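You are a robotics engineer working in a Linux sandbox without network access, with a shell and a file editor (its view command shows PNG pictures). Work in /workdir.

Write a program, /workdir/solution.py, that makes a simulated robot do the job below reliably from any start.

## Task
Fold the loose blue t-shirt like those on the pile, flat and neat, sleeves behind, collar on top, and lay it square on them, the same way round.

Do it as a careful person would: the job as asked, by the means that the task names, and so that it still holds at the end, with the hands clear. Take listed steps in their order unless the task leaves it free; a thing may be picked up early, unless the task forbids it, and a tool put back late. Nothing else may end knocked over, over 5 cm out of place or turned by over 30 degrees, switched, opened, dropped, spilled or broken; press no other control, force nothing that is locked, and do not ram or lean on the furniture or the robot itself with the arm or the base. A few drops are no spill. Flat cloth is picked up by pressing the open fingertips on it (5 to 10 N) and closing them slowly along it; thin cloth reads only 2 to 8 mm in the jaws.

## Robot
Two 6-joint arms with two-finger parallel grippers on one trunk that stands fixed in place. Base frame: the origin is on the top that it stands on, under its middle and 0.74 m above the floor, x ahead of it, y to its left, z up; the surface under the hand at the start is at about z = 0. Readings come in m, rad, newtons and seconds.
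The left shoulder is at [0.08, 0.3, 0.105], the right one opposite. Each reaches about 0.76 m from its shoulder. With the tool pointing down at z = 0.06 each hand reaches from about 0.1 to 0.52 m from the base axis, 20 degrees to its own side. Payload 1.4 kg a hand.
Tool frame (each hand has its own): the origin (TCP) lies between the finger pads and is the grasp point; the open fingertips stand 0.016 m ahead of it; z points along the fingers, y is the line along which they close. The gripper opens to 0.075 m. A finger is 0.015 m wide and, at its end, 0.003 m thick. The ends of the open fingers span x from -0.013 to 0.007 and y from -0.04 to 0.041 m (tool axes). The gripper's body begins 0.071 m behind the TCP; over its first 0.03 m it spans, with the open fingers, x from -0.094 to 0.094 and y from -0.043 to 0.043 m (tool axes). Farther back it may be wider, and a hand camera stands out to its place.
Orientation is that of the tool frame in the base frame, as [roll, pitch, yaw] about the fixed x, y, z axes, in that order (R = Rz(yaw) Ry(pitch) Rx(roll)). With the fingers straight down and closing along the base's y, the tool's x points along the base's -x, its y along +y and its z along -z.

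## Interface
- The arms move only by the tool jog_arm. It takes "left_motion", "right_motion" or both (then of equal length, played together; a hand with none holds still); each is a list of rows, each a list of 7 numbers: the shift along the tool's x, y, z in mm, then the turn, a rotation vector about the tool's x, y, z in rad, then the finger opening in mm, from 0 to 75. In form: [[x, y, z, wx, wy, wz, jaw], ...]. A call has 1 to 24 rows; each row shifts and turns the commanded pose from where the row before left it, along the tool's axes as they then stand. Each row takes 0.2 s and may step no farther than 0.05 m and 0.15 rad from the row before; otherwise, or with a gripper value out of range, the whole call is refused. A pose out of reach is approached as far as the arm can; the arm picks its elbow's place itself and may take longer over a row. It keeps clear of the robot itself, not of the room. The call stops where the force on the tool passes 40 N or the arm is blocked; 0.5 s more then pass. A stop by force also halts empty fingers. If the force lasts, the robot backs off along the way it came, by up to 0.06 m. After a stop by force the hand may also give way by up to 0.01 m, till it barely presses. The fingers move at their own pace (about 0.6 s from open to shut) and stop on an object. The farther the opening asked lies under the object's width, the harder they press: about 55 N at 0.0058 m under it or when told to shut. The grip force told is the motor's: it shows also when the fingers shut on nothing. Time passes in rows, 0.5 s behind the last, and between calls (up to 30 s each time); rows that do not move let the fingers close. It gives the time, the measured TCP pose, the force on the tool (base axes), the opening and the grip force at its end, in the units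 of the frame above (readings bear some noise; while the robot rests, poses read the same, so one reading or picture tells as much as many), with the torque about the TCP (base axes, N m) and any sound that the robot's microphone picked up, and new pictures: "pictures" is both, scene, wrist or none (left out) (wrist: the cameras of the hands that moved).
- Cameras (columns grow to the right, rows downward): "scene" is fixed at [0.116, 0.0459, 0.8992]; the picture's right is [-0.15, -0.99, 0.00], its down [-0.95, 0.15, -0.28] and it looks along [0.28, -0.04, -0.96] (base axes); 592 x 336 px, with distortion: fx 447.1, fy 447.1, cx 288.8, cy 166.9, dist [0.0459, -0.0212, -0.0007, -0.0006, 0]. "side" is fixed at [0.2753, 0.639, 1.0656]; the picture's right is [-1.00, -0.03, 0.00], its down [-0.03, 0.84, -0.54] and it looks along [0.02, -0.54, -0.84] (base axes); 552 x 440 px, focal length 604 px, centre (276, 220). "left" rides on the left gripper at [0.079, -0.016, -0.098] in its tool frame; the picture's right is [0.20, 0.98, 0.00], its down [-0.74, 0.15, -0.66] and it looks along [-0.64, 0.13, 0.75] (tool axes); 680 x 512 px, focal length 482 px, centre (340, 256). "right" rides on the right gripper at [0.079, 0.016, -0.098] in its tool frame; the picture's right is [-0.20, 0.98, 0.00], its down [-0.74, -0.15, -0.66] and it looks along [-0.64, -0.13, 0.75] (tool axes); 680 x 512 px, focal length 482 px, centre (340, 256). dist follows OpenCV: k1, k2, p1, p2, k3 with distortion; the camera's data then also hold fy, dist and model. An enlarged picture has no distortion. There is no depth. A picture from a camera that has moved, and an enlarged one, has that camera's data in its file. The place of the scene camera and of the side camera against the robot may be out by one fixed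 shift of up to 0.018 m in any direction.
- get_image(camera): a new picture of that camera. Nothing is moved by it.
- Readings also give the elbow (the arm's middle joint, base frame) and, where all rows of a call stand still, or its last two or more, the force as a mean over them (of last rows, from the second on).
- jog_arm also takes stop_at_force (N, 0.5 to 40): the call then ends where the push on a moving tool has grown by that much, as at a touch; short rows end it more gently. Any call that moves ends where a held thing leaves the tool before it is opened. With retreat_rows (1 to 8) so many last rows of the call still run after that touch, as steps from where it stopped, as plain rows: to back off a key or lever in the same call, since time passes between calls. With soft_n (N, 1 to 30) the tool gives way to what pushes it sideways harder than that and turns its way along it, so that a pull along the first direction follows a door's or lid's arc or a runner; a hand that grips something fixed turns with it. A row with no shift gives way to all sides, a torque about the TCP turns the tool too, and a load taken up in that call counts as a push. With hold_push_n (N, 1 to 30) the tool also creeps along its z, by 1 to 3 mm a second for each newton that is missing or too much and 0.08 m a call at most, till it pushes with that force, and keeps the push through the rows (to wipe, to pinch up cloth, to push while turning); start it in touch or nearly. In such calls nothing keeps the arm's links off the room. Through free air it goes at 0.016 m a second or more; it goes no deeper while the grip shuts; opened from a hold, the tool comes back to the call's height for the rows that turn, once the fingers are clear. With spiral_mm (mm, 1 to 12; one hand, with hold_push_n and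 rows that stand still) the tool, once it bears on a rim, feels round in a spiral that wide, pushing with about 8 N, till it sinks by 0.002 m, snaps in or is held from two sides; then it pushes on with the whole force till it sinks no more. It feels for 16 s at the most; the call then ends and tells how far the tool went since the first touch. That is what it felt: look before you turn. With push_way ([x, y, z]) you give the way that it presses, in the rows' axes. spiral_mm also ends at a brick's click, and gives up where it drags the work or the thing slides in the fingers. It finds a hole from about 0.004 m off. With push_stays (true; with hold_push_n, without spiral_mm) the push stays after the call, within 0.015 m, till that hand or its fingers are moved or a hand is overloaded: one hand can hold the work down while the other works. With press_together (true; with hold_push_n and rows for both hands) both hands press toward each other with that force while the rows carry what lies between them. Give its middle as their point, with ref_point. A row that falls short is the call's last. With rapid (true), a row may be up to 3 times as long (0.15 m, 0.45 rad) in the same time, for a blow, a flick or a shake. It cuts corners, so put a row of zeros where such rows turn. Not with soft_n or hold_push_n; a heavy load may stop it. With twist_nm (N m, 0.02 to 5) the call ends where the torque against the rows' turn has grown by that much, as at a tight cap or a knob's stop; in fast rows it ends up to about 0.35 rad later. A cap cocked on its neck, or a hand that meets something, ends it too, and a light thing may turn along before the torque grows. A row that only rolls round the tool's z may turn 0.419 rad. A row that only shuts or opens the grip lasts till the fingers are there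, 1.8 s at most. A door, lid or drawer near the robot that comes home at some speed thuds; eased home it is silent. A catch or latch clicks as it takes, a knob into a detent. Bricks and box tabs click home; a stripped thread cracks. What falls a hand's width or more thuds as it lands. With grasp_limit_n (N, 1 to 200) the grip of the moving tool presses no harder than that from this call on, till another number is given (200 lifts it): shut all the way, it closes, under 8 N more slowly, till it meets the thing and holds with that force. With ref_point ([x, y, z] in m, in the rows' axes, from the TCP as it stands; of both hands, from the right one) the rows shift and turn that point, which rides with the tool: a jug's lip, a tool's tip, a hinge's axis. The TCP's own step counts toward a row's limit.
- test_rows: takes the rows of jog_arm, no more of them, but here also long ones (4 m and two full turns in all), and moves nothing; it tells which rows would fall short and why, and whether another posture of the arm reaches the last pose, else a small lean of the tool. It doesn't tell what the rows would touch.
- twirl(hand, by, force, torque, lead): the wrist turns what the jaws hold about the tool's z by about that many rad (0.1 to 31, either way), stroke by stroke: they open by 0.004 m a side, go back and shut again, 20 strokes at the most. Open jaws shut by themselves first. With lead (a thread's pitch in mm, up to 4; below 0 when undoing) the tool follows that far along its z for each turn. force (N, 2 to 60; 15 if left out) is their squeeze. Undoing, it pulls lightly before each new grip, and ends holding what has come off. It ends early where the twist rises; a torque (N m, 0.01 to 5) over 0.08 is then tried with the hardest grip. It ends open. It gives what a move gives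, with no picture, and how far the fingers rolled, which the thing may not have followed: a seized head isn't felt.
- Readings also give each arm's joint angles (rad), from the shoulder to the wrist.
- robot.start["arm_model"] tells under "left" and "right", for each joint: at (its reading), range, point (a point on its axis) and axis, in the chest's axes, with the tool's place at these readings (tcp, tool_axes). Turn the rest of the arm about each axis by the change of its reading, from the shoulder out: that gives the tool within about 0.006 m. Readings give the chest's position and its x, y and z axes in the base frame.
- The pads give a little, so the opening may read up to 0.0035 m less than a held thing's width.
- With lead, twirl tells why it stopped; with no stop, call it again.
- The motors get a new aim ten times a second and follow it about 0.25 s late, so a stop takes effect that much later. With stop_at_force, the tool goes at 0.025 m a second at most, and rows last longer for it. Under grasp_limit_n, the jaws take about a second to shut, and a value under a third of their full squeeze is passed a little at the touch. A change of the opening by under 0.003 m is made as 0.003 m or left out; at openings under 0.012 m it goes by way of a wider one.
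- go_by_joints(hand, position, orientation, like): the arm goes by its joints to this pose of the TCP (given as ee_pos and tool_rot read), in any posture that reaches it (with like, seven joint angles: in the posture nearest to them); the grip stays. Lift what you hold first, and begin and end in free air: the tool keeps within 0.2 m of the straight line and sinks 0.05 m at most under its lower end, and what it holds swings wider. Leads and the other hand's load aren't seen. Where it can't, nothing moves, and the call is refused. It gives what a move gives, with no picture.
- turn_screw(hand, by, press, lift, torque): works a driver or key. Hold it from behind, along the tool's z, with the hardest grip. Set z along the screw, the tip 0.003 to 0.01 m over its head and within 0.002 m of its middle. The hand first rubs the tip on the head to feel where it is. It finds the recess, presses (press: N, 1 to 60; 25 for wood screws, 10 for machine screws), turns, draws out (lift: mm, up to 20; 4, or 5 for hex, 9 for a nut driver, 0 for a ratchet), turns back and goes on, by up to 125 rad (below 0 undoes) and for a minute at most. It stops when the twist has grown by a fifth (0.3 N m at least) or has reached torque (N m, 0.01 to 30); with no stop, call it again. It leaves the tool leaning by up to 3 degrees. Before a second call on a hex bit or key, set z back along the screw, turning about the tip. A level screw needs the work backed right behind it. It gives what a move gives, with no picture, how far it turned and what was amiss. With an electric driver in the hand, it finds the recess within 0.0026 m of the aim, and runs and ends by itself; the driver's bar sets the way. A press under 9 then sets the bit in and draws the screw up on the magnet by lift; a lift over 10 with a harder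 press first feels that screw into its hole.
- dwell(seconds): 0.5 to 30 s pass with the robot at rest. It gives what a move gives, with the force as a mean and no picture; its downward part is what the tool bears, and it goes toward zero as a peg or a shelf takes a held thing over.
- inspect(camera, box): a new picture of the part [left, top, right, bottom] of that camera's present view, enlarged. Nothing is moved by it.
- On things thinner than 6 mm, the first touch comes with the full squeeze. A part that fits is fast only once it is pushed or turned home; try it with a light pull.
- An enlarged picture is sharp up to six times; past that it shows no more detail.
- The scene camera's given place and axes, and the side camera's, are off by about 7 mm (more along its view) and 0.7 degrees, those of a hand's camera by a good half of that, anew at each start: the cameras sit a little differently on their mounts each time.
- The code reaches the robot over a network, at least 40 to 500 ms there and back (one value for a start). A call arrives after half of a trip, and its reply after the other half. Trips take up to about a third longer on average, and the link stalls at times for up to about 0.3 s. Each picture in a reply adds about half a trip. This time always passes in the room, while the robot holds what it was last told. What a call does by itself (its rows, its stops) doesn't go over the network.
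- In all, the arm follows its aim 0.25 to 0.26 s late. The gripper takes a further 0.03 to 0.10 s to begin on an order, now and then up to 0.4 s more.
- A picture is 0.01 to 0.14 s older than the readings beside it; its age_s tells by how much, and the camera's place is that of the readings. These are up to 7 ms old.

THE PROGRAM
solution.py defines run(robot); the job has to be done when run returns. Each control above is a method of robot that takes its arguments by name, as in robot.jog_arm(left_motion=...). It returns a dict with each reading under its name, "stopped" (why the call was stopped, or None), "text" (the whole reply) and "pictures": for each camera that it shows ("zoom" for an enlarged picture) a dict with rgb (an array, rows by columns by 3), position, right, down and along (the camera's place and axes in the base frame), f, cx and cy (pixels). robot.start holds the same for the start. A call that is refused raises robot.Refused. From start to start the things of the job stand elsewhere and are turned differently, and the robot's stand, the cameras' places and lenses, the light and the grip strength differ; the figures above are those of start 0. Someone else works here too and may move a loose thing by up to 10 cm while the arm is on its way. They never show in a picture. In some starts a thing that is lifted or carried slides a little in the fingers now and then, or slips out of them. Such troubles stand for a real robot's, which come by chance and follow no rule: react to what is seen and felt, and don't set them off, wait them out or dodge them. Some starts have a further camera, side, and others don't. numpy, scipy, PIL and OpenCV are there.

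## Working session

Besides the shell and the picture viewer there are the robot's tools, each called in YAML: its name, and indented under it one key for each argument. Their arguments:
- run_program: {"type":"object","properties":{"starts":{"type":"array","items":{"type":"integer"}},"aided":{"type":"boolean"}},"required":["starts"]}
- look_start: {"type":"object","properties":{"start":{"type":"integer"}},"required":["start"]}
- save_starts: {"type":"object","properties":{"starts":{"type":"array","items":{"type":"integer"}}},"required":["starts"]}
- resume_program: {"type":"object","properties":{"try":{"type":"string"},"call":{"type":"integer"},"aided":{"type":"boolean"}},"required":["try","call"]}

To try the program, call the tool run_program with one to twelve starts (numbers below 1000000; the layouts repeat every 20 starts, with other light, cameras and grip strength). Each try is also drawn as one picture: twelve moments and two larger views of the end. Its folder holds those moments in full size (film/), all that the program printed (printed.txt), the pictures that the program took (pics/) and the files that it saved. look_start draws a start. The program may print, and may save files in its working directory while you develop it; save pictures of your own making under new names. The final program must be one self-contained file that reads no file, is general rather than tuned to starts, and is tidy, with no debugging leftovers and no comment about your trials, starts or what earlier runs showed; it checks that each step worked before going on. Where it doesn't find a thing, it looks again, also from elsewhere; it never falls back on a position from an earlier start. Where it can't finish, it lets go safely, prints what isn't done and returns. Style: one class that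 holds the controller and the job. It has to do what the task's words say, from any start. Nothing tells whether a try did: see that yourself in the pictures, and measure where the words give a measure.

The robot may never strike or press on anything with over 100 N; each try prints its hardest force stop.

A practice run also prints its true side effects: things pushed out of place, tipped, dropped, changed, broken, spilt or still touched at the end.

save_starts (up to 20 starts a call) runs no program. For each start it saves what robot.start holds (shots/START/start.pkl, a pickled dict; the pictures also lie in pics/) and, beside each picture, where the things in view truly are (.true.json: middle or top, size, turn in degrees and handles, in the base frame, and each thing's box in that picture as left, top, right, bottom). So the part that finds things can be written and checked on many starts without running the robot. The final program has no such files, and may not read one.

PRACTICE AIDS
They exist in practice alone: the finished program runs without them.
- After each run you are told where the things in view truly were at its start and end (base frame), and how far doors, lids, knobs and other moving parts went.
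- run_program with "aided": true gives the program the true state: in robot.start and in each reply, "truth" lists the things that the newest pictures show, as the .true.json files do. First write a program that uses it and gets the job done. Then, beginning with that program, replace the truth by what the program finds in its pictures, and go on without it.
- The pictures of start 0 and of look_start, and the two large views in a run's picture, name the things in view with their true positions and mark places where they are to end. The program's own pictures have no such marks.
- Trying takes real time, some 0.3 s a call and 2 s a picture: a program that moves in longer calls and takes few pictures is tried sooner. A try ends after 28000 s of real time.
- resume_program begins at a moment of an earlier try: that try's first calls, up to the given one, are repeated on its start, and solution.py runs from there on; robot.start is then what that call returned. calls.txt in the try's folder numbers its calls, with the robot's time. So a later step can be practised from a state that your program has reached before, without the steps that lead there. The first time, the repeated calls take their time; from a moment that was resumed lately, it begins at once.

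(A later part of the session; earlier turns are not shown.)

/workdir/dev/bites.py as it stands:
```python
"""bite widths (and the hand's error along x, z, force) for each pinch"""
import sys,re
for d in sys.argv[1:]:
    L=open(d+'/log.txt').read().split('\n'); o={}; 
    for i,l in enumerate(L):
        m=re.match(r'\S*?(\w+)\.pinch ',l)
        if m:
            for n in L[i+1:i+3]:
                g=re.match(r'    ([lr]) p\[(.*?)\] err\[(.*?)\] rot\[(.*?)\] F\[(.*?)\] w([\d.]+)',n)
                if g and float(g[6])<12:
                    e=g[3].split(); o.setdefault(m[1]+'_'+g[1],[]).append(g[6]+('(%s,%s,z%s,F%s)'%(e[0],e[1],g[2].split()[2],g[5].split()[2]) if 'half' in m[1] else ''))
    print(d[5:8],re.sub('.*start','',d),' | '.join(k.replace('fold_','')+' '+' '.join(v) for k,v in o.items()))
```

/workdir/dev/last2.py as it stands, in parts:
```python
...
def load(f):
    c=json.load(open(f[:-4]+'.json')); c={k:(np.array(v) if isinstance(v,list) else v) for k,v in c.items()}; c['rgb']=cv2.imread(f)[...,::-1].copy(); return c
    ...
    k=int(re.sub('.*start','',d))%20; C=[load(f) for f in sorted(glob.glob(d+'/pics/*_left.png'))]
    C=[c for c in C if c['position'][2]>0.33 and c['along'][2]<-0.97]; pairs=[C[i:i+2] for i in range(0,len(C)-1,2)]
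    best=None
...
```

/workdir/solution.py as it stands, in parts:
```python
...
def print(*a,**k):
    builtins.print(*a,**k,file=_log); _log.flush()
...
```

run_program:
  starts: [390,392,383,385,387,388,389,376,378,379,406,412]
  aided: true

```text
start 390: the program ran to its end; ended at 504 s after 257 calls; force stops 0; side effects: none; picture: runs/051_start390/film.png
truly, at the start (base frame, m): blue t-shirt middle [0.496, 0.056, 0.002], its own corners (two of the hem, then the upper outer ends) [[0.292, -0.144, 0.002], [0.242, 0.186, 0.002], [0.57, 0.321, 0.002], [0.648, -0.176, 0.003]], the middle of its top edge [0.697, 0.087, 0.002], 100% lying open; folded blue t-shirt middle [0.27, 0.468, 0.031], turned -122.0 degrees; folded blue t-shirt middle [0.263, 0.466, 0.01], turned -125.0 degrees
truly, at the end (base frame, m): blue t-shirt middle [0.26, 0.462, 0.053], its own corners (two of the hem, then the upper outer ends) [[0.359, 0.465, 0.048], [0.296, 0.366, 0.047], [0.313, 0.466, 0.053], [0.235, 0.447, 0.048]], the middle of its top edge [0.359, 0.417, 0.045], 27% lying open; folded blue t-shirt middle [0.27, 0.468, 0.031], turned -122.0 degrees; folded blue t-shirt middle [0.263, 0.466, 0.01], turned -125.0 degrees

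start 392: the program ran to its end; ended at 414 s after 194 calls; force stops 0; side effects: none; picture: runs/051_start392/film.png
truly, at the start (base frame, m): blue t-shirt middle [0.361, 0.033, 0.002], its own corners (two of the hem, then the upper outer ends) [[0.113, -0.108, 0.002], [0.148, 0.223, 0.002], [0.502, 0.272, 0.003], [0.449, -0.23, 0.003]], the middle of its top edge [0.563, 0.012, 0.002], 100% lying open; folded blue t-shirt middle [0.327, 0.524, 0.031], turned -60.0 degrees; folded blue t-shirt middle [0.329, 0.513, 0.01], turned -62.0 degrees
truly, at the end (base frame, m): blue t-shirt middle [0.331, 0.531, 0.053], its own corners (two of the hem, then the upper outer ends) [[0.356, 0.632, 0.047], [0.442, 0.523, 0.048], [0.344, 0.545, 0.054], [0.372, 0.539, 0.046]], the middle of its top edge [0.422, 0.584, 0.042], 27% lying open; folded blue t-shirt middle [0.327, 0.525, 0.031], turned -60.0 degrees; folded blue t-shirt middle [0.329, 0.513, 0.01], turned -62.0 degrees

start 383: the program ran to its end; ended at 399 s after 193 calls; force stops 0; side effects: none; picture: runs/051_start383/film.png
truly, at the start (base frame, m): blue t-shirt middle [0.305, 0.012, 0.002], its own corners (two of the hem, then the upper outer ends) [[0.124, -0.209, 0.002], [0.038, 0.112, 0.002], [0.35, 0.285, 0.003], [0.481, -0.202, 0.003]], the middle of its top edge [0.501, 0.064, 0.002], 100% lying open; folded blue t-shirt middle [0.277, 0.518, 0.031], turned -85.0 degrees; folded blue t-shirt middle [0.279, 0.513, 0.01], turned -87.0 degrees
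truly, at the end (base frame, m): blue t-shirt middle [0.271, 0.514, 0.052], its own corners (two of the hem, then the upper outer ends) [[0.357, 0.587, 0.048], [0.369, 0.445, 0.047], [0.306, 0.549, 0.051], [0.273, 0.509, 0.046]], the middle of its top edge [0.381, 0.528, 0.045], 28% lying open; folded blue t-shirt middle [0.277, 0.519, 0.031], turned -84.0 degrees; folded blue t-shirt middle [0.279, 0.513, 0.01], turned -87.0 degrees

start 385: the program ran to its end; ended at 369 s after 177 calls; force stops 0; side effects: none; picture: runs/051_start385/film.png
truly, at the start (base frame, m): blue t-shirt middle [0.44, 0.081, 0.002], its own corners (two of the hem, then the upper outer ends) [[0.233, -0.115, 0.002], [0.188, 0.215, 0.002], [0.52, 0.346, 0.003], [0.588, -0.154, 0.003]], the middle of its top edge [0.641, 0.108, 0.002], 100% lying open; folded blue t-shirt middle [0.241, 0.469, 0.031], turned -74.0 degrees; folded blue t-shirt middle [0.243, 0.466, 0.01], turned -77.0 degrees
truly, at the end (base frame, m): blue t-shirt middle [0.237, 0.461, 0.052], its own corners (two of the hem, then the upper outer ends) [[0.308, 0.537, 0.048], [0.34, 0.403, 0.047], [0.273, 0.508, 0.053], [0.241, 0.448, 0.046]], the middle of its top edge [0.339, 0.502, 0.043], 28% lying open; folded blue t-shirt middle [0.241, 0.469, 0.031], turned -74.0 degrees; folded blue t-shirt middle [0.243, 0.466, 0.01], turned -77.0 degrees

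start 387: the program ran to its end; ended at 391 s after 189 calls; force stops 0; side effects: none; picture: runs/051_start387/film.png
truly, at the start (base frame, m): blue t-shirt middle [0.378, 0.01, 0.002], its own corners (two of the hem, then the upper outer ends) [[0.202, -0.215, 0.002], [0.109, 0.105, 0.002], [0.418, 0.284, 0.003], [0.558, -0.201, 0.003]], the middle of its top edge [0.573, 0.066, 0.002], 100% lying open; folded blue t-shirt middle [0.24, 0.534, 0.031], turned -61.0 degrees; folded blue t-shirt middle [0.242, 0.523, 0.01], turned -64.0 degrees
truly, at the end (base frame, m): blue t-shirt middle [0.245, 0.529, 0.053], its own corners (two of the hem, then the upper outer ends) [[0.3, 0.611, 0.048], [0.352, 0.506, 0.047], [0.278, 0.571, 0.054], [0.295, 0.494, 0.055]], the middle of its top edge [0.333, 0.593, 0.046], 26% lying open; folded blue t-shirt middle [0.24, 0.534, 0.031], turned -61.0 degrees; folded blue t-shirt middle [0.242, 0.523, 0.01], turned -64.0 degrees

start 388: the program ran to its end; ended at 350 s after 172 calls; force stops 0; side effects: none; picture: runs/051_start388/film.png
truly, at the start (base frame, m): blue t-shirt middle [0.414, 0.0, 0.002], its own corners (two of the hem, then the upper outer ends) [[0.208, -0.198, 0.002], [0.161, 0.132, 0.002], [0.492, 0.266, 0.003], [0.563, -0.234, 0.003]], the middle of its top edge [0.615, 0.028, 0.002], 100% lying open; folded blue t-shirt middle [0.241, 0.47, 0.031], turned -96.0 degrees; folded blue t-shirt middle [0.239, 0.457, 0.01], turned -99.0 degrees
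truly, at the end (base frame, m): blue t-shirt middle [0.236, 0.469, 0.053], its own corners (two of the hem, then the upper outer ends) [[0.318, 0.52, 0.047], [0.312, 0.393, 0.046], [0.277, 0.491, 0.051], [0.265, 0.43, 0.047]], the middle of its top edge [0.349, 0.47, 0.043], 27% lying open; folded blue t-shirt middle [0.241, 0.473, 0.031], turned -96.0 degrees; folded blue t-shirt middle [0.239, 0.457, 0.01], turned -99.0 degrees

start 389: the program ran to its end; ended at 433 s after 204 calls; force stops 0; side effects: none; picture: runs/051_start389/film.png
truly, at the start (base frame, m): blue t-shirt middle [0.356, -0.066, 0.002], its own corners (two of the hem, then the upper outer ends) [[0.113, -0.216, 0.002], [0.137, 0.116, 0.002], [0.488, 0.177, 0.003], [0.453, -0.326, 0.003]], the middle of its top edge [0.558, -0.081, 0.002], 100% lying open; folded blue t-shirt middle [0.313, 0.448, 0.031], turned -87.0 degrees; folded blue t-shirt middle [0.313, 0.441, 0.01], turned -90.0 degrees
truly, at the end (base frame, m): blue t-shirt middle [0.307, 0.439, 0.053], its own corners (two of the hem, then the upper outer ends) [[0.389, 0.492, 0.047], [0.385, 0.367, 0.047], [0.35, 0.454, 0.05], [0.313, 0.397, 0.053]], the middle of its top edge [0.413, 0.456, 0.043], 27% lying open; folded blue t-shirt middle [0.313, 0.448, 0.031], turned -87.0 degrees; folded blue t-shirt middle [0.313, 0.441, 0.01], turned -90.0 degrees

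start 376: the program ran to its end; ended at 399 s after 188 calls; force stops 0; side effects: none; picture: runs/051_start376/film.png
truly, at the start (base frame, m): blue t-shirt middle [0.366, -0.02, 0.002], its own corners (two of the hem, then the upper outer ends) [[0.094, -0.107, 0.002], [0.197, 0.21, 0.002], [0.553, 0.185, 0.003], [0.398, -0.295, 0.003]], the middle of its top edge [0.559, -0.082, 0.002], 100% lying open; folded blue t-shirt middle [0.276, 0.437, 0.031], turned -119.0 degrees; folded blue t-shirt middle [0.269, 0.435, 0.01], turned -122.0 degrees
truly, at the end (base frame, m): blue t-shirt middle [0.274, 0.444, 0.053], its own corners (two of the hem, then the upper outer ends) [[0.374, 0.443, 0.047], [0.299, 0.351, 0.053], [0.332, 0.443, 0.052], [0.286, 0.416, 0.046]], the middle of its top edge [0.375, 0.399, 0.043], 27% lying open; folded blue t-shirt middle [0.276, 0.438, 0.031], turned -119.0 degrees; folded blue t-shirt middle [0.269, 0.435, 0.01], turned -122.0 degrees

start 378: the program ran to its end; ended at 320 s after 161 calls; force stops 0; side effects: none; picture: runs/051_start378/film.png
truly, at the start (base frame, m): blue t-shirt middle [0.309, 0.015, 0.002], its own corners (two of the hem, then the upper outer ends) [[0.08, -0.155, 0.002], [0.075, 0.178, 0.002], [0.42, 0.269, 0.003], [0.428, -0.235, 0.003]], the middle of its top edge [0.512, 0.018, 0.002], 100% lying open; folded blue t-shirt middle [0.237, 0.521, 0.031], turned -77.0 degrees; folded blue t-shirt middle [0.239, 0.519, 0.01], turned -79.0 degrees
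truly, at the end (base frame, m): blue t-shirt middle [0.233, 0.518, 0.053], its own corners (two of the hem, then the upper outer ends) [[0.299, 0.596, 0.047], [0.331, 0.468, 0.046], [0.262, 0.532, 0.05], [0.284, 0.515, 0.047]], the middle of its top edge [0.335, 0.547, 0.045], 27% lying open; folded blue t-shirt middle [0.237, 0.521, 0.031], turned -76.0 degrees; folded blue t-shirt middle [0.239, 0.519, 0.01], turned -79.0 degrees

start 379: the program ran to its end; ended at 351 s after 177 calls; force stops 0; side effects: none; picture: runs/051_start379/film.png
truly, at the start (base frame, m): blue t-shirt middle [0.37, -0.066, 0.002], its own corners (two of the hem, then the upper outer ends) [[0.187, -0.285, 0.002], [0.104, 0.037, 0.002], [0.418, 0.207, 0.003], [0.544, -0.282, 0.003]], the middle of its top edge [0.566, -0.016, 0.002], 100% lying open; folded blue t-shirt middle [0.256, 0.432, 0.031], turned -91.0 degrees; folded blue t-shirt middle [0.255, 0.422, 0.01], turned -93.0 degrees
truly, at the end (base frame, m): blue t-shirt middle [0.247, 0.433, 0.053], its own corners (two of the hem, then the upper outer ends) [[0.331, 0.483, 0.047], [0.333, 0.359, 0.046], [0.285, 0.461, 0.051], [0.259, 0.396, 0.047]], the middle of its top edge [0.354, 0.431, 0.043], 26% lying open; folded blue t-shirt middle [0.256, 0.432, 0.031], turned -91.0 degrees; folded blue t-shirt middle [0.255, 0.422, 0.01], turned -93.0 degrees

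start 406: the program ran to its end; ended at 367 s after 183 calls; force stops 0; side effects: none; picture: runs/051_start406/film.png
truly, at the start (base frame, m): blue t-shirt middle [0.337, -0.035, 0.002], its own corners (two of the hem, then the upper outer ends) [[0.08, -0.158, 0.002], [0.139, 0.17, 0.002], [0.495, 0.193, 0.003], [0.405, -0.304, 0.003]], the middle of its top edge [0.537, -0.071, 0.002], 100% lying open; folded blue t-shirt middle [0.297, 0.416, 0.031], turned -104.0 degrees; folded blue t-shirt middle [0.293, 0.407, 0.01], turned -107.0 degrees
truly, at the end (base frame, m): blue t-shirt middle [0.302, 0.413, 0.054], its own corners (two of the hem, then the upper outer ends) [[0.389, 0.434, 0.047], [0.355, 0.335, 0.051], [0.355, 0.427, 0.055], [0.307, 0.381, 0.053]], the middle of its top edge [0.409, 0.398, 0.041], 27% lying open; folded blue t-shirt middle [0.297, 0.417, 0.031], turned -104.0 degrees; folded blue t-shirt middle [0.293, 0.407, 0.01], turned -107.0 degrees

start 412: the program ran to its end; ended at 442 s after 187 calls; force stops 0; side effects: none; picture: runs/051_start412/film.png
truly, at the start (base frame, m): blue t-shirt middle [0.361, 0.033, 0.002], its own corners (two of the hem, then the upper outer ends) [[0.113, -0.108, 0.002], [0.148, 0.223, 0.002], [0.502, 0.272, 0.003], [0.449, -0.23, 0.003]], the middle of its top edge [0.563, 0.012, 0.002], 100% lying open; folded blue t-shirt middle [0.327, 0.524, 0.031], turned -60.0 degrees; folded blue t-shirt middle [0.329, 0.513, 0.01], turned -62.0 degrees
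truly, at the end (base frame, m): blue t-shirt middle [0.323, 0.52, 0.052], its own corners (two of the hem, then the upper outer ends) [[0.359, 0.612, 0.047], [0.43, 0.503, 0.047], [0.34, 0.549, 0.05], [0.381, 0.512, 0.046]], the middle of its top edge [0.415, 0.58, 0.043], 28% lying open; folded blue t-shirt middle [0.327, 0.524, 0.031], turned -60.0 degrees; folded blue t-shirt middle [0.329, 0.513, 0.01], turned -62.0 degrees
```

```bash
cd /workdir; grep -H "STOP\|Not done\|strayed\|uncurl " runs/051_*/log.txt | cut -c1-200; python3 dev/ev.py runs/051_* 2>&1 | cut -c1-220; python3 dev/bites.py runs/051_* | cut -c1-200; python3 dev/wd.py runs/051_*; for d in runs/051_*; do echo $(basename $d) $(grep "^onpile\|^off\|^tug \[" $d/log.txt | sed 's/^tug.*/TUG/; s/onpile//; s/  */ /g' | tr '\n' ' '); done; python3 dev/last.py /tmp/a.png 4 runs/051_*
```

```text
runs/051_start376/log.txt:fold_half.fold_half.uncurl rt594 t155.3 
runs/051_start389/log.txt:STOP stopped in row 10 (right hand): the held thing left the tool; the commanded pose is now the measured one [(array([ 0.34,  0.75,  0.  ,  1.19,  0.61,  1.24, -0.78]), [0.4
376 u -99..102 neck 102,5 hem 84 65 v -84..90 mid 6 3 rot 0.00 top 0.082 low 52 pile moved [-0.  1.]
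376 u -104..102 neck 105,14 hem 83 62 v -83..97 mid 5 7 rot 0.01 top 0.075 low 46 pile moved [-0.  1.]
378 u -103..94 neck 98,-3 hem 79 78 v -95..84 mid 2 -6 rot -0.05 top 0.083 low 54 pile moved [0. 0.]
378 u -102..93 neck 101,2 hem 78 78 v -99..89 mid 4 -5 rot -0.03 top 0.072 low 51 pile moved [0. 0.]
379 u -106..92 neck 95,2 hem 75 77 v -88..90 mid -1 1 rot -0.05 top 0.09 low 64 pile moved [0. 0.]
379 u -106..93 neck 98,1 hem 74 78 v -93..91 mid 1 -1 rot -0.04 top 0.072 low 54 pile moved [0. 0.]
383 u -96..112 neck 109,12 hem 87 101 v -107..103 mid 11 -2 rot 0.09 top 0.079 low 45 pile moved [0. 1.]
383 u -101..91 neck 100,-2 hem 87 84 v -107..89 mid 4 -9 rot -0.03 top 0.076 low 45 pile moved [0. 1.]
383 u -107..91 neck 104,-2 hem 87 84 v -108..96 mid 3 -6 rot -0.02 top 0.071 low 46 pile moved [0. 1.]
385 u -108..93 neck 99,4 hem 84 77 v -110..88 mid -0 -11 rot -0.06 top 0.082 low 57 pile moved [-1.  0.]
385 u -107..96 neck 103,5 hem 83 77 v -113..91 mid 3 -11 rot -0.05 top 0.069 low 51 pile moved [0. 0.]
387 u -99..93 neck 94,20 hem 74 79 v -78..92 mid 2 7 rot 0.01 top 0.089 low 47 pile moved [0. 0.]
387 u -90..96 neck 107,1 hem 90 84 v -94..79 mid 13 -8 rot -0.03 top 0.083 low 49 pile moved [0. 0.]
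387 u -93..101 neck 110,7 hem 90 84 v -101..78 mid 13 -12 rot -0.04 top 0.073 low 48 pile moved [0. 0.]
388 u -97..104 neck 106,2 hem 73 79 v -97..89 mid 9 -4 rot 0.01 top 0.08 low 48 pile moved [-1.  3.]
388 u -110..103 neck 108,8 hem 72 79 v -97..101 mid 4 2 rot 0.04 top 0.072 low 42 pile moved [-0.  3.]
389 u -110..91 neck 95,0 hem 78 69 v -107..77 mid -3 -15 rot -0.06 top 0.094 low 52 pile moved [0. 0.]
389 u -111..96 neck 100,3 hem 78 68 v -99..80 mid -1 -9 rot -0.04 top 0.072 low 44 pile moved [0. 0.]
390 u -111..98 neck 89,18 hem 61 68 v -83..96 mid -6 6 rot 0.05 top 0.082 low 53 pile moved [0. 0.]
390 u -120..94 neck 91,22 hem 61 68 v -82..101 mid -10 9 rot 0.06 top 0.071 low 46 pile moved [0. 0.]
390 u -107..104 neck 102,-2 hem 76 75 v -97..80 mid 2 -8 rot 0.03 top 0.079 low 50 pile moved [0. 0.]
390 u -108..101 neck 103,4 hem 77 76 v -98..84 mid 2 -7 rot 0.03 top 0.071 low 45 pile moved [0. 0.]
392 u -85..118 neck 111,36 hem 71 111 v -66..118 mid 17 26 rot 0.03 top 0.085 low 59 pile moved [0. 0.]
392 u -89..102 neck 107,7 hem 78 98 v -96..95 mid 13 -1 rot -0.07 top 0.084 low 62 pile moved [0. 0.]
392 u -94..108 neck 112,4 hem 79 99 v -99..94 mid 13 -2 rot -0.06 top 0.071 low 49 pile moved [1. 1.]
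406 u -95..109 neck 107,3 hem 84 79 v -87..79 mid 11 -4 rot 0.00 top 0.081 low 51 pile moved [-0.  1.]
406 u -95..115 neck 113,9 hem 85 76 v -88..86 mid 14 -1 rot 0.03 top 0.072 low 47 pile moved [-0.  1.]
412 u -97..112 neck 106,30 hem 70 91 v -73..123 mid 9 25 rot 0.11 top 0.084 low 51 pile moved [0. 0.]
412 u -101..97 neck 101,2 hem 72 79 v -91..96 mid 5 3 rot 0.05 top 0.08 low 54 pile moved [0. 0.]
412 u -107..100 neck 104,4 hem 72 79 v -91..101 mid 3 5 rot 0.05 top 0.068 low 50 pile moved [0. 0.]
051 376 lay_flap_l 2.6 | lay_flap_r 2.6 | take_shoulders_l 3.7 | take_shoulders_r 3.0 | drag_l 7.4
051 378 lay_flap_l 2.6 | lay_flap_r 2.0 | take_shoulders_l 3.1 | take_shoulders_r 2.6 | drag_l 7.3
051 379 lay_flap_l 2.3 | lay_flap_r 2.3 | take_shoulders_l 2.3 | take_shoulders_r 2.7 | drag_l 6.5
051 383 lay_flap_l 2.6 | lay_flap_r 2.9 | take_shoulders_l 3.1 | take_shoulders_r 1.8 | drag_l 8.6 | tug_l 7.8
051 385 lay_flap_l 2.7 | lay_flap_r 1.9 | take_shoulders_l 2.5 | take_shoulders_r 2.3 | drag_l 6.3
051 387 lay_flap_l 1.9 | lay_flap_r 2.6 | take_shoulders_l 2.6 | take_shoulders_r 2.9 | drag_l 7.4 | tug_l 9.1
051 388 lay_flap_l 1.9 | lay_flap_r 1.9 | take_shoulders_l 5.8 | take_shoulders_r 3.7 | drag_l 6.6
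051 389 lay_flap_l 2.1 | lay_flap_r 2.1 | take_shoulders_l 3.0 3.6 | take_shoulders_r 1.8 3.3 | drag_l 4.5 7.5
051 390 lay_flap_l 2.7 | lay_flap_r 2.0 | take_shoulders_l 3.9 | take_shoulders_r 2.3 | drag_l 7.8 | tug_l 5.9
051 392 lay_flap_l 2.4 | lay_flap_r 2.4 | take_shoulders_l 3.2 | take_shoulders_r 2.4 | drag_l 6.4 | tug_l 6.4
051 406 lay_flap_l 2.2 | lay_flap_r 2.2 | take_shoulders_l 2.6 | take_shoulders_r 6.7 | drag_l 5.5
051 412 lay_flap_l 2.3 | lay_flap_r 2.5 | take_shoulders_l 2.7 | take_shoulders_r 2.5 | drag_l 6.3 | tug_l 8.6
t376 L [76. 80. 81. 86. 91.] R [78. 83. 88. 89. 93.] half [176. 182. 184.] end [176. 189. 192.]
t378 L [83. 84. 84. 89. 92.] R [79. 83. 82. 85. 88.] half [172. 174. 178.] end [175. 190. 197.]
t379 L [80. 86. 85. 90. 92.] R [84. 86. 87. 86. 93.] half [179. 185. 186.] end [179. 189. 193.]
t383 L [93. 92. 91. 92. 93.] R [93. 92. 93. 90. 91.] half [186. 188. 188.] end [183. 196. 200.]
t385 L [87. 87. 85. 88. 92.] R [85. 85. 85. 88. 90.] half [174. 180. 180.] end [183. 197. 206.]
t387 L [83. 81. 79. 84. 88.] R [81. 83. 85. 88. 90.] half [170. 170. 178.] end [176. 183. 187.]
t388 L [80. 82. 81. 85. 90.] R [80. 84. 87. 87. 90.] half [171. 177. 183.] end [172. 193. 201.]
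t389 L [59. 82. 85. 85. 87.] R [81. 82. 83. 85. 87.] half [175. 179. 181.] end [176. 190. 190.]
t390 L [58. 82. 85. 87. 91.] R [77. 78. 81. 84. 88.] half [173. 174. 178.] end [179. 190. 189.]
t392 L [85. 87. 87. 87. 92.] R [87. 89. 90. 90. 92.] half [182. 188. 188.] end [176. 194. 198.]
t406 L [70. 73. 77. 83. 90.] R [68. 77. 83. 87. 94.] half [171. 177. 183.] end [174. 187. 190.]
t412 L [84. 83. 86. 89. 92.] R [80. 85. 86. 87. 92.] half [183. 181. 181.] end [176. 186. 196.]
     L [78. 83. 84. 87. 91.] R [81. 84. 86. 87. 91.] half [176. 180. 182.] end [177. 190. 195.]
     L [10.  4.  4.  3.  2.] R [6. 4. 3. 2. 2.] half [5. 5. 4.] end [3. 4. 5.]
051_start376 [-0.001 0.006] 0.03 off 0.009 0.008 [-0.001 0.009] 0.03 off 0.012 0.012
051_start378 [ 0.001 -0.004] -0.03 off 0.008 0.01 [-0. -0.003] -0.02 off 0.006 0.011
051_start379 [-0. 0.001] 0.03 off 0.007 0.002 [-0. 0.001] 0.01 off 0.005 0.004
051_start383 [0.012 0.001] 0.12 off 0.02 0.015 TUG [ 0.004 -0.001] 0.04 off 0.005 0.008 [ 0.004 -0.001] -0.0 off 0.001 0.01
051_start385 [ 0.004 -0.005] 0.01 off 0.006 0.016 [ 0.006 -0.005] 0.01 off 0.007 0.017
051_start387 [-0.004 0.009] 0.04 off 0.013 0.009 TUG [ 0.007 -0.005] -0.02 off 0.007 0.005 [ 0.012 -0.005] 0.01 off 0.009 0.009
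051_start388 [ 0.007 -0.003] 0.03 off 0.005 0.008 [0.005 0.003] 0.07 off 0.011 0.01
051_start389 [ 0.002 -0.007] -0.03 off 0.011 0.011 [-0. -0.006] -0.05 off 0.011 0.012
051_start390 [-0.004 0.007] 0.04 off 0.012 0.007 [-0.01 0.008] 0.07 off 0.021 0.009 TUG [ 0.003 -0.009] 0.07 off 0.017 0.011 [ 0.003 -0.006] 0.09 off 0.016 0.009
051_start392 [0.018 0.021] 0.1 off 0.032 0.027 TUG [ 0.01 -0.001] -0.0 off 0.006 0.009 [0.011 0.001] -0.0 off 0.007 0.009
051_start406 [0.01 0. ] 0.01 off 0.007 0.007 [0.012 0.004] 0.06 off 0.013 0.012
051_start412 [0.008 0.02 ] 0.09 off 0.029 0.027 TUG [ 0.003 -0. ] -0.0 off 0.001 0.002 [-0. 0.002] 0.03 off 0.007 0.006
```

View /tmp/a.png

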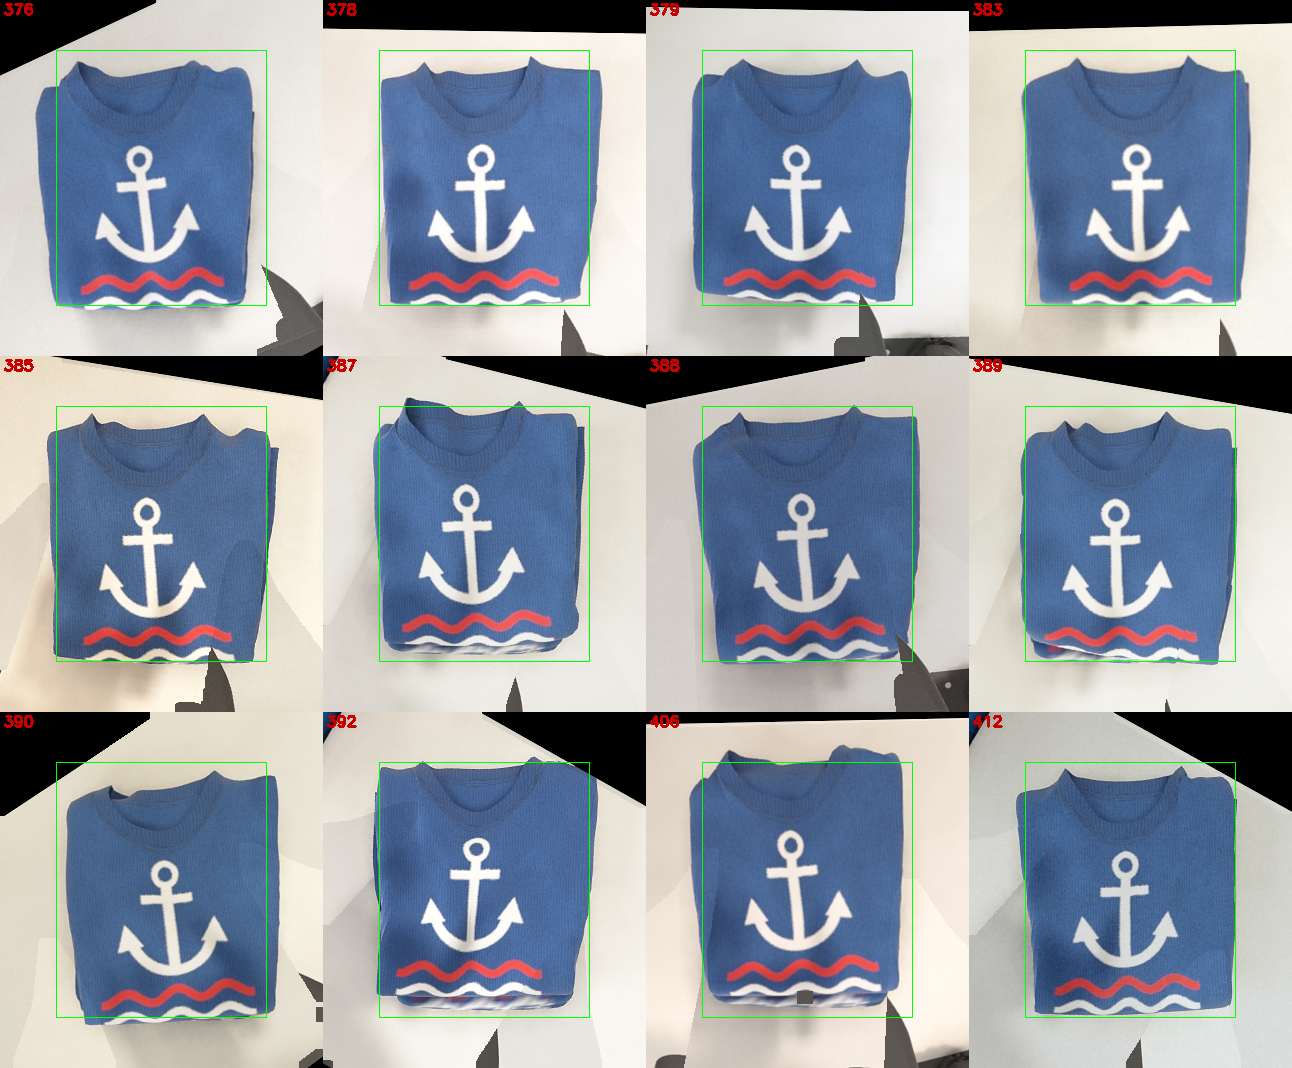

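```bash
cd /workdir && cat dev/p1.py dev/p2.py > solution.py && cp solution.py dev/final_b.py && cp dev/p1.py dev/p1_v32.py && cp dev/p2.py dev/p2_v32.py && python3 - <<'E'
import ast,re
s=open('solution.py').read(); t=ast.parse(s)
print('lines',s.count('\n'),'longest',max(map(len,s.split('\n'))))
names=[n.name for n in ast.walk(t) if isinstance(n,(ast.FunctionDef,ast.ClassDef))]
for n in t.body:
    if isinstance(n,ast.Assign): names+=[x.id for tt in n.targets for x in ast.walk(tt) if isinstance(x,ast.Name)]
    if isinstance(n,(ast.Import,ast.ImportFrom)): names+=[a.asname or a.name for a in n.names]
print('used once only:',[n for n in names if len(re.findall(r'\b'+n+r'\b',s))<2])
print(re.findall(r'open\(|truth|pickle|imwrite|print\(.*',s))
for f in ast.walk(t):
    if isinstance(f,ast.FunctionDef):
        st={x.id for x in ast.walk(f) if isinstance(x,ast.Name) and isinstance(x.ctx,ast.Store)}|{a.arg for a in f.args.args}
        ld={x.id for x in ast.walk(f) if isinstance(x,ast.Name) and isinstance(x.ctx,ast.Load)}
        if st-ld-{'_'}: print(f.name,st-ld-{'_'})
print([l.strip() for l in s.split('\n') if '#' in l])
E
```

```text
lines 1138 longest 120
used once only: ['__init__']
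['print(f"Not done: {\', \'.join(name for name, _ in todo)} ({reason}).")', "print(f'Not done: taking the hands clear ({reason}).')"]
['# The arm: its moving joints, their stiffness (N m / rad) and how far friction makes them trail (rad).', "# Likely size of the unknown errors: a camera's shift and turn, then an arm's base shift and joint offsets.", '# The cut of the shirt, from the middle of its hem.', '# Its outline when flat, with the left side folded in, and with both; and its size when folded in two.', '# For a side fold: where the cuff is held, the cloth that the bend takes up, and how far the cuff is drawn toward', '# the collar so that the side of the body follows it.', "# The angle at which the jaws stand across a shoulder's corner.", "# The height of the pile, and how far a neat shirt's size and edges may differ from the pile's.", '# Where both arms can work on the shirt, and how far it may be set aside from there to clear the pile.', "# In the folded shirt's frame: where it is held to be dragged, and the point that it then swivels about.", '# How far the dragged shirt trails behind the hand (u, v, yaw), and how far the drag turns its top layer.', '# The foot of the left arm, with a margin.', "# Spots that the left hand's camera is held over to search the table.", "# The part of the table that is mapped, and the map's cell.", '# Kinematics', '# Motion', '# Seeing', '# Handling', '# Laying the shirt out', '# Folding', '# The second fold is judged from the first.', '# Stacking', '# Clockwise, the fingertip next to the collar draws the cloth away from it and leaves it smooth.', '# The hand stands sideways, which keeps its camera off the arm.', '# The job']
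```

run_program:
  starts: [1010,1011,1012,1013,1014,1015,1016,1017,1018,1019]

```text
start 1010: the program ran to its end; ended at 608 s after 250 calls; force stops 0; side effects: none; picture: runs/052_start1010/film.png
truly, at the start (base frame, m): blue t-shirt middle [0.496, 0.056, 0.002], its own corners (two of the hem, then the upper outer ends) [[0.292, -0.144, 0.002], [0.242, 0.186, 0.002], [0.57, 0.321, 0.002], [0.648, -0.176, 0.003]], the middle of its top edge [0.697, 0.087, 0.002], 100% lying open; folded blue t-shirt middle [0.27, 0.468, 0.031], turned -122.0 degrees; folded blue t-shirt middle [0.263, 0.466, 0.01], turned -125.0 degrees
truly, at the end (base frame, m): blue t-shirt middle [0.266, 0.461, 0.052], its own corners (two of the hem, then the upper outer ends) [[0.372, 0.482, 0.048], [0.307, 0.352, 0.047], [0.286, 0.443, 0.046], [0.298, 0.492, 0.047]], the middle of its top edge [0.356, 0.409, 0.043], 28% lying open; folded blue t-shirt middle [0.271, 0.468, 0.031], turned -122.0 degrees; folded blue t-shirt middle [0.263, 0.466, 0.01], turned -125.0 degrees

start 1011: the program ran to its end; ended at 349 s after 179 calls; force stops 0; side effects: none; picture: runs/052_start1011/film.png
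truly, at the start (base frame, m): blue t-shirt middle [0.413, 0.043, 0.002], its own corners (two of the hem, then the upper outer ends) [[0.189, -0.133, 0.002], [0.175, 0.199, 0.002], [0.517, 0.3, 0.003], [0.539, -0.204, 0.003]], the middle of its top edge [0.616, 0.052, 0.002], 100% lying open; folded blue t-shirt middle [0.28, 0.39, 0.031], turned -75.0 degrees; folded blue t-shirt middle [0.282, 0.387, 0.01], turned -77.0 degrees
truly, at the end (base frame, m): blue t-shirt middle [0.28, 0.39, 0.053], its own corners (two of the hem, then the upper outer ends) [[0.343, 0.469, 0.047], [0.382, 0.335, 0.046], [0.317, 0.427, 0.055], [0.29, 0.397, 0.046]], the middle of its top edge [0.381, 0.431, 0.043], 28% lying open; folded blue t-shirt middle [0.28, 0.39, 0.031], turned -75.0 degrees; folded blue t-shirt middle [0.282, 0.387, 0.01], turned -77.0 degrees

start 1012: the program ran to its end; ended at 408 s after 188 calls; force stops 0; side effects: none; picture: runs/052_start1012/film.png
truly, at the start (base frame, m): blue t-shirt middle [0.361, 0.033, 0.002], its own corners (two of the hem, then the upper outer ends) [[0.113, -0.108, 0.002], [0.148, 0.223, 0.002], [0.502, 0.272, 0.003], [0.449, -0.23, 0.003]], the middle of its top edge [0.563, 0.012, 0.002], 100% lying open; folded blue t-shirt middle [0.327, 0.524, 0.031], turned -60.0 degrees; folded blue t-shirt middle [0.329, 0.513, 0.01], turned -62.0 degrees
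truly, at the end (base frame, m): blue t-shirt middle [0.332, 0.528, 0.053], its own corners (two of the hem, then the upper outer ends) [[0.362, 0.63, 0.047], [0.448, 0.514, 0.047], [0.359, 0.523, 0.047], [0.346, 0.548, 0.047]], the middle of its top edge [0.417, 0.588, 0.043], 27% lying open; folded blue t-shirt middle [0.327, 0.525, 0.031], turned -60.0 degrees; folded blue t-shirt middle [0.329, 0.513, 0.01], turned -62.0 degrees

start 1013: the program ran to its end; ended at 332 s after 171 calls; force stops 0; side effects: none; picture: runs/052_start1013/film.png
truly, at the start (base frame, m): blue t-shirt middle [0.428, 0.038, 0.002], its own corners (two of the hem, then the upper outer ends) [[0.202, -0.136, 0.002], [0.191, 0.197, 0.002], [0.535, 0.294, 0.003], [0.551, -0.21, 0.003]], the middle of its top edge [0.631, 0.045, 0.002], 100% lying open; folded blue t-shirt middle [0.224, 0.483, 0.031], turned -89.0 degrees; folded blue t-shirt middle [0.223, 0.474, 0.01], turned -92.0 degrees
truly, at the end (base frame, m): blue t-shirt middle [0.212, 0.478, 0.053], its own corners (two of the hem, then the upper outer ends) [[0.287, 0.541, 0.047], [0.305, 0.409, 0.048], [0.244, 0.501, 0.052], [0.231, 0.468, 0.047]], the middle of its top edge [0.324, 0.49, 0.043], 29% lying open; folded blue t-shirt middle [0.224, 0.483, 0.031], turned -89.0 degrees; folded blue t-shirt middle [0.223, 0.474, 0.01], turned -92.0 degrees

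start 1014: the program ran to its end; ended at 385 s after 173 calls; force stops 0; side effects: none; picture: runs/052_start1014/film.png
truly, at the start (base frame, m): blue t-shirt middle [0.372, -0.079, 0.002], its own corners (two of the hem, then the upper outer ends) [[0.145, -0.252, 0.002], [0.136, 0.081, 0.002], [0.48, 0.177, 0.003], [0.494, -0.328, 0.003]], the middle of its top edge [0.575, -0.073, 0.002], 100% lying open; folded blue t-shirt middle [0.259, 0.358, 0.031], turned -76.0 degrees; folded blue t-shirt middle [0.261, 0.356, 0.01], turned -79.0 degrees
truly, at the end (base frame, m): blue t-shirt middle [0.255, 0.353, 0.053], its own corners (two of the hem, then the upper outer ends) [[0.308, 0.432, 0.047], [0.345, 0.294, 0.052], [0.28, 0.4, 0.057], [0.272, 0.356, 0.046]], the middle of its top edge [0.363, 0.391, 0.043], 28% lying open; folded blue t-shirt middle [0.258, 0.36, 0.031], turned -76.0 degrees; folded blue t-shirt middle [0.261, 0.356, 0.01], turned -79.0 degrees

start 1015: the program ran to its end; ended at 340 s after 173 calls; force stops 0; side effects: none; picture: runs/052_start1015/film.png
truly, at the start (base frame, m): blue t-shirt middle [0.386, 0.009, 0.002], its own corners (two of the hem, then the upper outer ends) [[0.126, -0.109, 0.002], [0.192, 0.217, 0.002], [0.548, 0.234, 0.003], [0.449, -0.261, 0.003]], the middle of its top edge [0.585, -0.031, 0.002], 100% lying open; folded blue t-shirt middle [0.243, 0.469, 0.031], turned -71.0 degrees; folded blue t-shirt middle [0.245, 0.464, 0.01], turned -74.0 degrees
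truly, at the end (base frame, m): blue t-shirt middle [0.235, 0.473, 0.053], its own corners (two of the hem, then the upper outer ends) [[0.305, 0.548, 0.048], [0.339, 0.431, 0.046], [0.263, 0.51, 0.051], [0.246, 0.485, 0.046]], the middle of its top edge [0.334, 0.514, 0.048], 27% lying open; folded blue t-shirt middle [0.243, 0.47, 0.031], turned -71.0 degrees; folded blue t-shirt middle [0.245, 0.464, 0.01], turned -74.0 degrees

start 1016: the program ran to its end; ended at 399 s after 203 calls; force stops 0; side effects: none; picture: runs/052_start1016/film.png
truly, at the start (base frame, m): blue t-shirt middle [0.366, -0.02, 0.002], its own corners (two of the hem, then the upper outer ends) [[0.094, -0.107, 0.002], [0.197, 0.21, 0.002], [0.553, 0.185, 0.003], [0.398, -0.295, 0.003]], the middle of its top edge [0.559, -0.082, 0.002], 100% lying open; folded blue t-shirt middle [0.276, 0.437, 0.031], turned -119.0 degrees; folded blue t-shirt middle [0.269, 0.435, 0.01], turned -122.0 degrees
truly, at the end (base frame, m): blue t-shirt middle [0.268, 0.446, 0.053], its own corners (two of the hem, then the upper outer ends) [[0.361, 0.441, 0.047], [0.29, 0.356, 0.05], [0.336, 0.45, 0.062], [0.266, 0.414, 0.048]], the middle of its top edge [0.363, 0.386, 0.043], 28% lying open; folded blue t-shirt middle [0.277, 0.437, 0.031], turned -119.0 degrees; folded blue t-shirt middle [0.269, 0.435, 0.01], turned -122.0 degrees

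start 1017: the program ran to its end; ended at 360 s after 176 calls; force stops 0; side effects: none; picture: runs/052_start1017/film.png
truly, at the start (base frame, m): blue t-shirt middle [0.463, 0.008, 0.002], its own corners (two of the hem, then the upper outer ends) [[0.216, -0.135, 0.002], [0.249, 0.197, 0.002], [0.602, 0.248, 0.003], [0.553, -0.254, 0.003]], the middle of its top edge [0.665, -0.011, 0.002], 100% lying open; folded blue t-shirt middle [0.28, 0.474, 0.031], turned -92.0 degrees; folded blue t-shirt middle [0.279, 0.463, 0.01], turned -94.0 degrees
truly, at the end (base frame, m): blue t-shirt middle [0.274, 0.476, 0.052], its own corners (two of the hem, then the upper outer ends) [[0.371, 0.534, 0.048], [0.367, 0.397, 0.047], [0.314, 0.508, 0.051], [0.251, 0.449, 0.047]], the middle of its top edge [0.384, 0.479, 0.05], 27% lying open; folded blue t-shirt middle [0.281, 0.475, 0.031], turned -91.0 degrees; folded blue t-shirt middle [0.28, 0.463, 0.01], turned -94.0 degrees

start 1018: the program ran to its end; ended at 345 s after 156 calls; force stops 0; side effects: none; picture: runs/052_start1018/film.png
truly, at the start (base frame, m): blue t-shirt middle [0.309, 0.015, 0.002], its own corners (two of the hem, then the upper outer ends) [[0.08, -0.155, 0.002], [0.075, 0.178, 0.002], [0.42, 0.269, 0.003], [0.428, -0.235, 0.003]], the middle of its top edge [0.512, 0.018, 0.002], 100% lying open; folded blue t-shirt middle [0.237, 0.521, 0.031], turned -77.0 degrees; folded blue t-shirt middle [0.239, 0.519, 0.01], turned -79.0 degrees
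truly, at the end (base frame, m): blue t-shirt middle [0.229, 0.519, 0.053], its own corners (two of the hem, then the upper outer ends) [[0.3, 0.584, 0.047], [0.321, 0.465, 0.052], [0.26, 0.582, 0.059], [0.229, 0.538, 0.047]], the middle of its top edge [0.335, 0.547, 0.044], 26% lying open; folded blue t-shirt middle [0.237, 0.521, 0.031], turned -76.0 degrees; folded blue t-shirt middle [0.239, 0.519, 0.01], turned -79.0 degrees

start 1019: the program ran to its end; ended at 339 s after 172 calls; force stops 0; side effects: none; picture: runs/052_start1019/film.png
truly, at the start (base frame, m): blue t-shirt middle [0.37, -0.066, 0.002], its own corners (two of the hem, then the upper outer ends) [[0.187, -0.285, 0.002], [0.104, 0.037, 0.002], [0.418, 0.207, 0.003], [0.544, -0.282, 0.003]], the middle of its top edge [0.566, -0.016, 0.002], 100% lying open; folded blue t-shirt middle [0.256, 0.432, 0.031], turned -91.0 degrees; folded blue t-shirt middle [0.255, 0.422, 0.01], turned -93.0 degrees
truly, at the end (base frame, m): blue t-shirt middle [0.251, 0.438, 0.052], its own corners (two of the hem, then the upper outer ends) [[0.33, 0.494, 0.047], [0.334, 0.373, 0.047], [0.292, 0.458, 0.05], [0.275, 0.428, 0.046]], the middle of its top edge [0.359, 0.453, 0.044], 27% lying open; folded blue t-shirt middle [0.256, 0.433, 0.031], turned -90.0 degrees; folded blue t-shirt middle [0.255, 0.422, 0.01], turned -93.0 degrees
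```

```bash
cd /workdir; cat runs/052_*/printed.txt; for d in runs/052_*; do echo $d $(grep -c go_by_joints $d/calls.txt); done; python3 dev/last2.py /tmp/a.png 5 runs/052_*
```

```text
runs/052_start1010 4
runs/052_start1011 4
runs/052_start1012 4
runs/052_start1013 4
runs/052_start1014 4
runs/052_start1015 4
runs/052_start1016 4
runs/052_start1017 4
runs/052_start1018 4
runs/052_start1019 4
1010 size 224 x 208 turn 3 deg u -110..119 v -109..94 pile seen
1011 size 214 x 197 turn 1 deg u -103..109 v -97..98 pile seen
1012 size 216 x 191 turn 1 deg u -98..116 v -94..95 pile seen
1013 size 225 x 203 turn 2 deg u -111..112 v -103..99 pile seen
1014 size 196 x 167 turn -0 deg u 10..203 v -310..-145 pile from truth
1015 size 208 x 189 turn -1 deg u -100..107 v -89..98 pile seen
1016 size 219 x 193 turn -5 deg u -117..109 v -97..98 pile seen
1017 size 226 x 205 turn 0 deg u -109..115 v -101..101 pile seen
1018 size 216 x 185 turn -1 deg u -109..106 v -89..93 pile seen
1019 size 216 x 192 turn 2 deg u -104..112 v -87..104 pile seen
```

View /tmp/a.png

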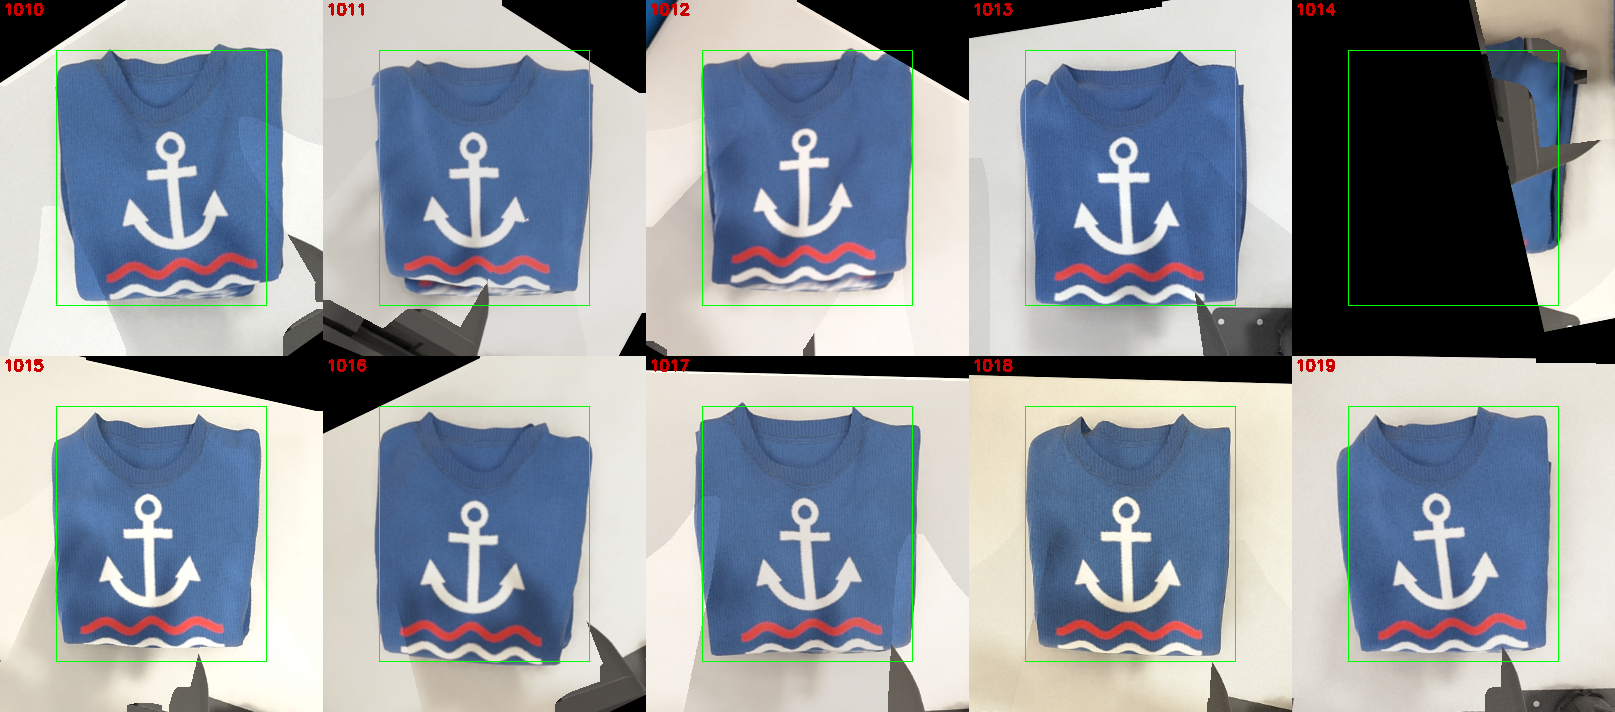

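```bash
cd /workdir && python3 - <<'E'
import glob,json
for f in sorted(glob.glob('runs/052_start1014/pics/*_left.png'))[-10:]:
    c=json.load(open(f[:-4]+'.json')); print(f.split('/')[-1],[round(x,3) for x in c['position']],[round(x,3) for x in c['along']])
E
sed -i "s/c\['position'\]\[2\]>0.33 and c\['along'\]\[2\]<-0.97/c['position'][2]>0.33 and c['along'][2]<-0.9/" dev/last2.py; python3 dev/last2.py /tmp/a.png 2 runs/052_start1014 runs/052_start1010
```

```text
112_left.png [0.308, 0.05, 0.376] [0.05, -0.006, -0.999]
114_left.png [0.308, 0.05, 0.376] [0.048, -0.007, -0.999]
121_left.png [0.395, 0.182, 0.375] [0.049, 0.023, -0.999]
124_left.png [0.395, 0.183, 0.375] [0.048, 0.019, -0.999]
126_left.png [0.219, 0.321, 0.364] [0.094, 0.336, -0.937]
128_left.png [0.218, 0.32, 0.363] [0.094, 0.329, -0.94]
139_left.png [0.219, 0.324, 0.365] [0.088, 0.318, -0.944]
141_left.png [0.22, 0.326, 0.365] [0.087, 0.31, -0.947]
197_left.png [0.222, 0.324, 0.364] [0.086, 0.319, -0.944]
200_left.png [0.222, 0.324, 0.364] [0.088, 0.312, -0.946]
1014 size 210 x 196 turn 2 deg u -97..111 v -99..96 pile seen
1010 size 224 x 208 turn 3 deg u -110..119 v -109..94 pile seen
```

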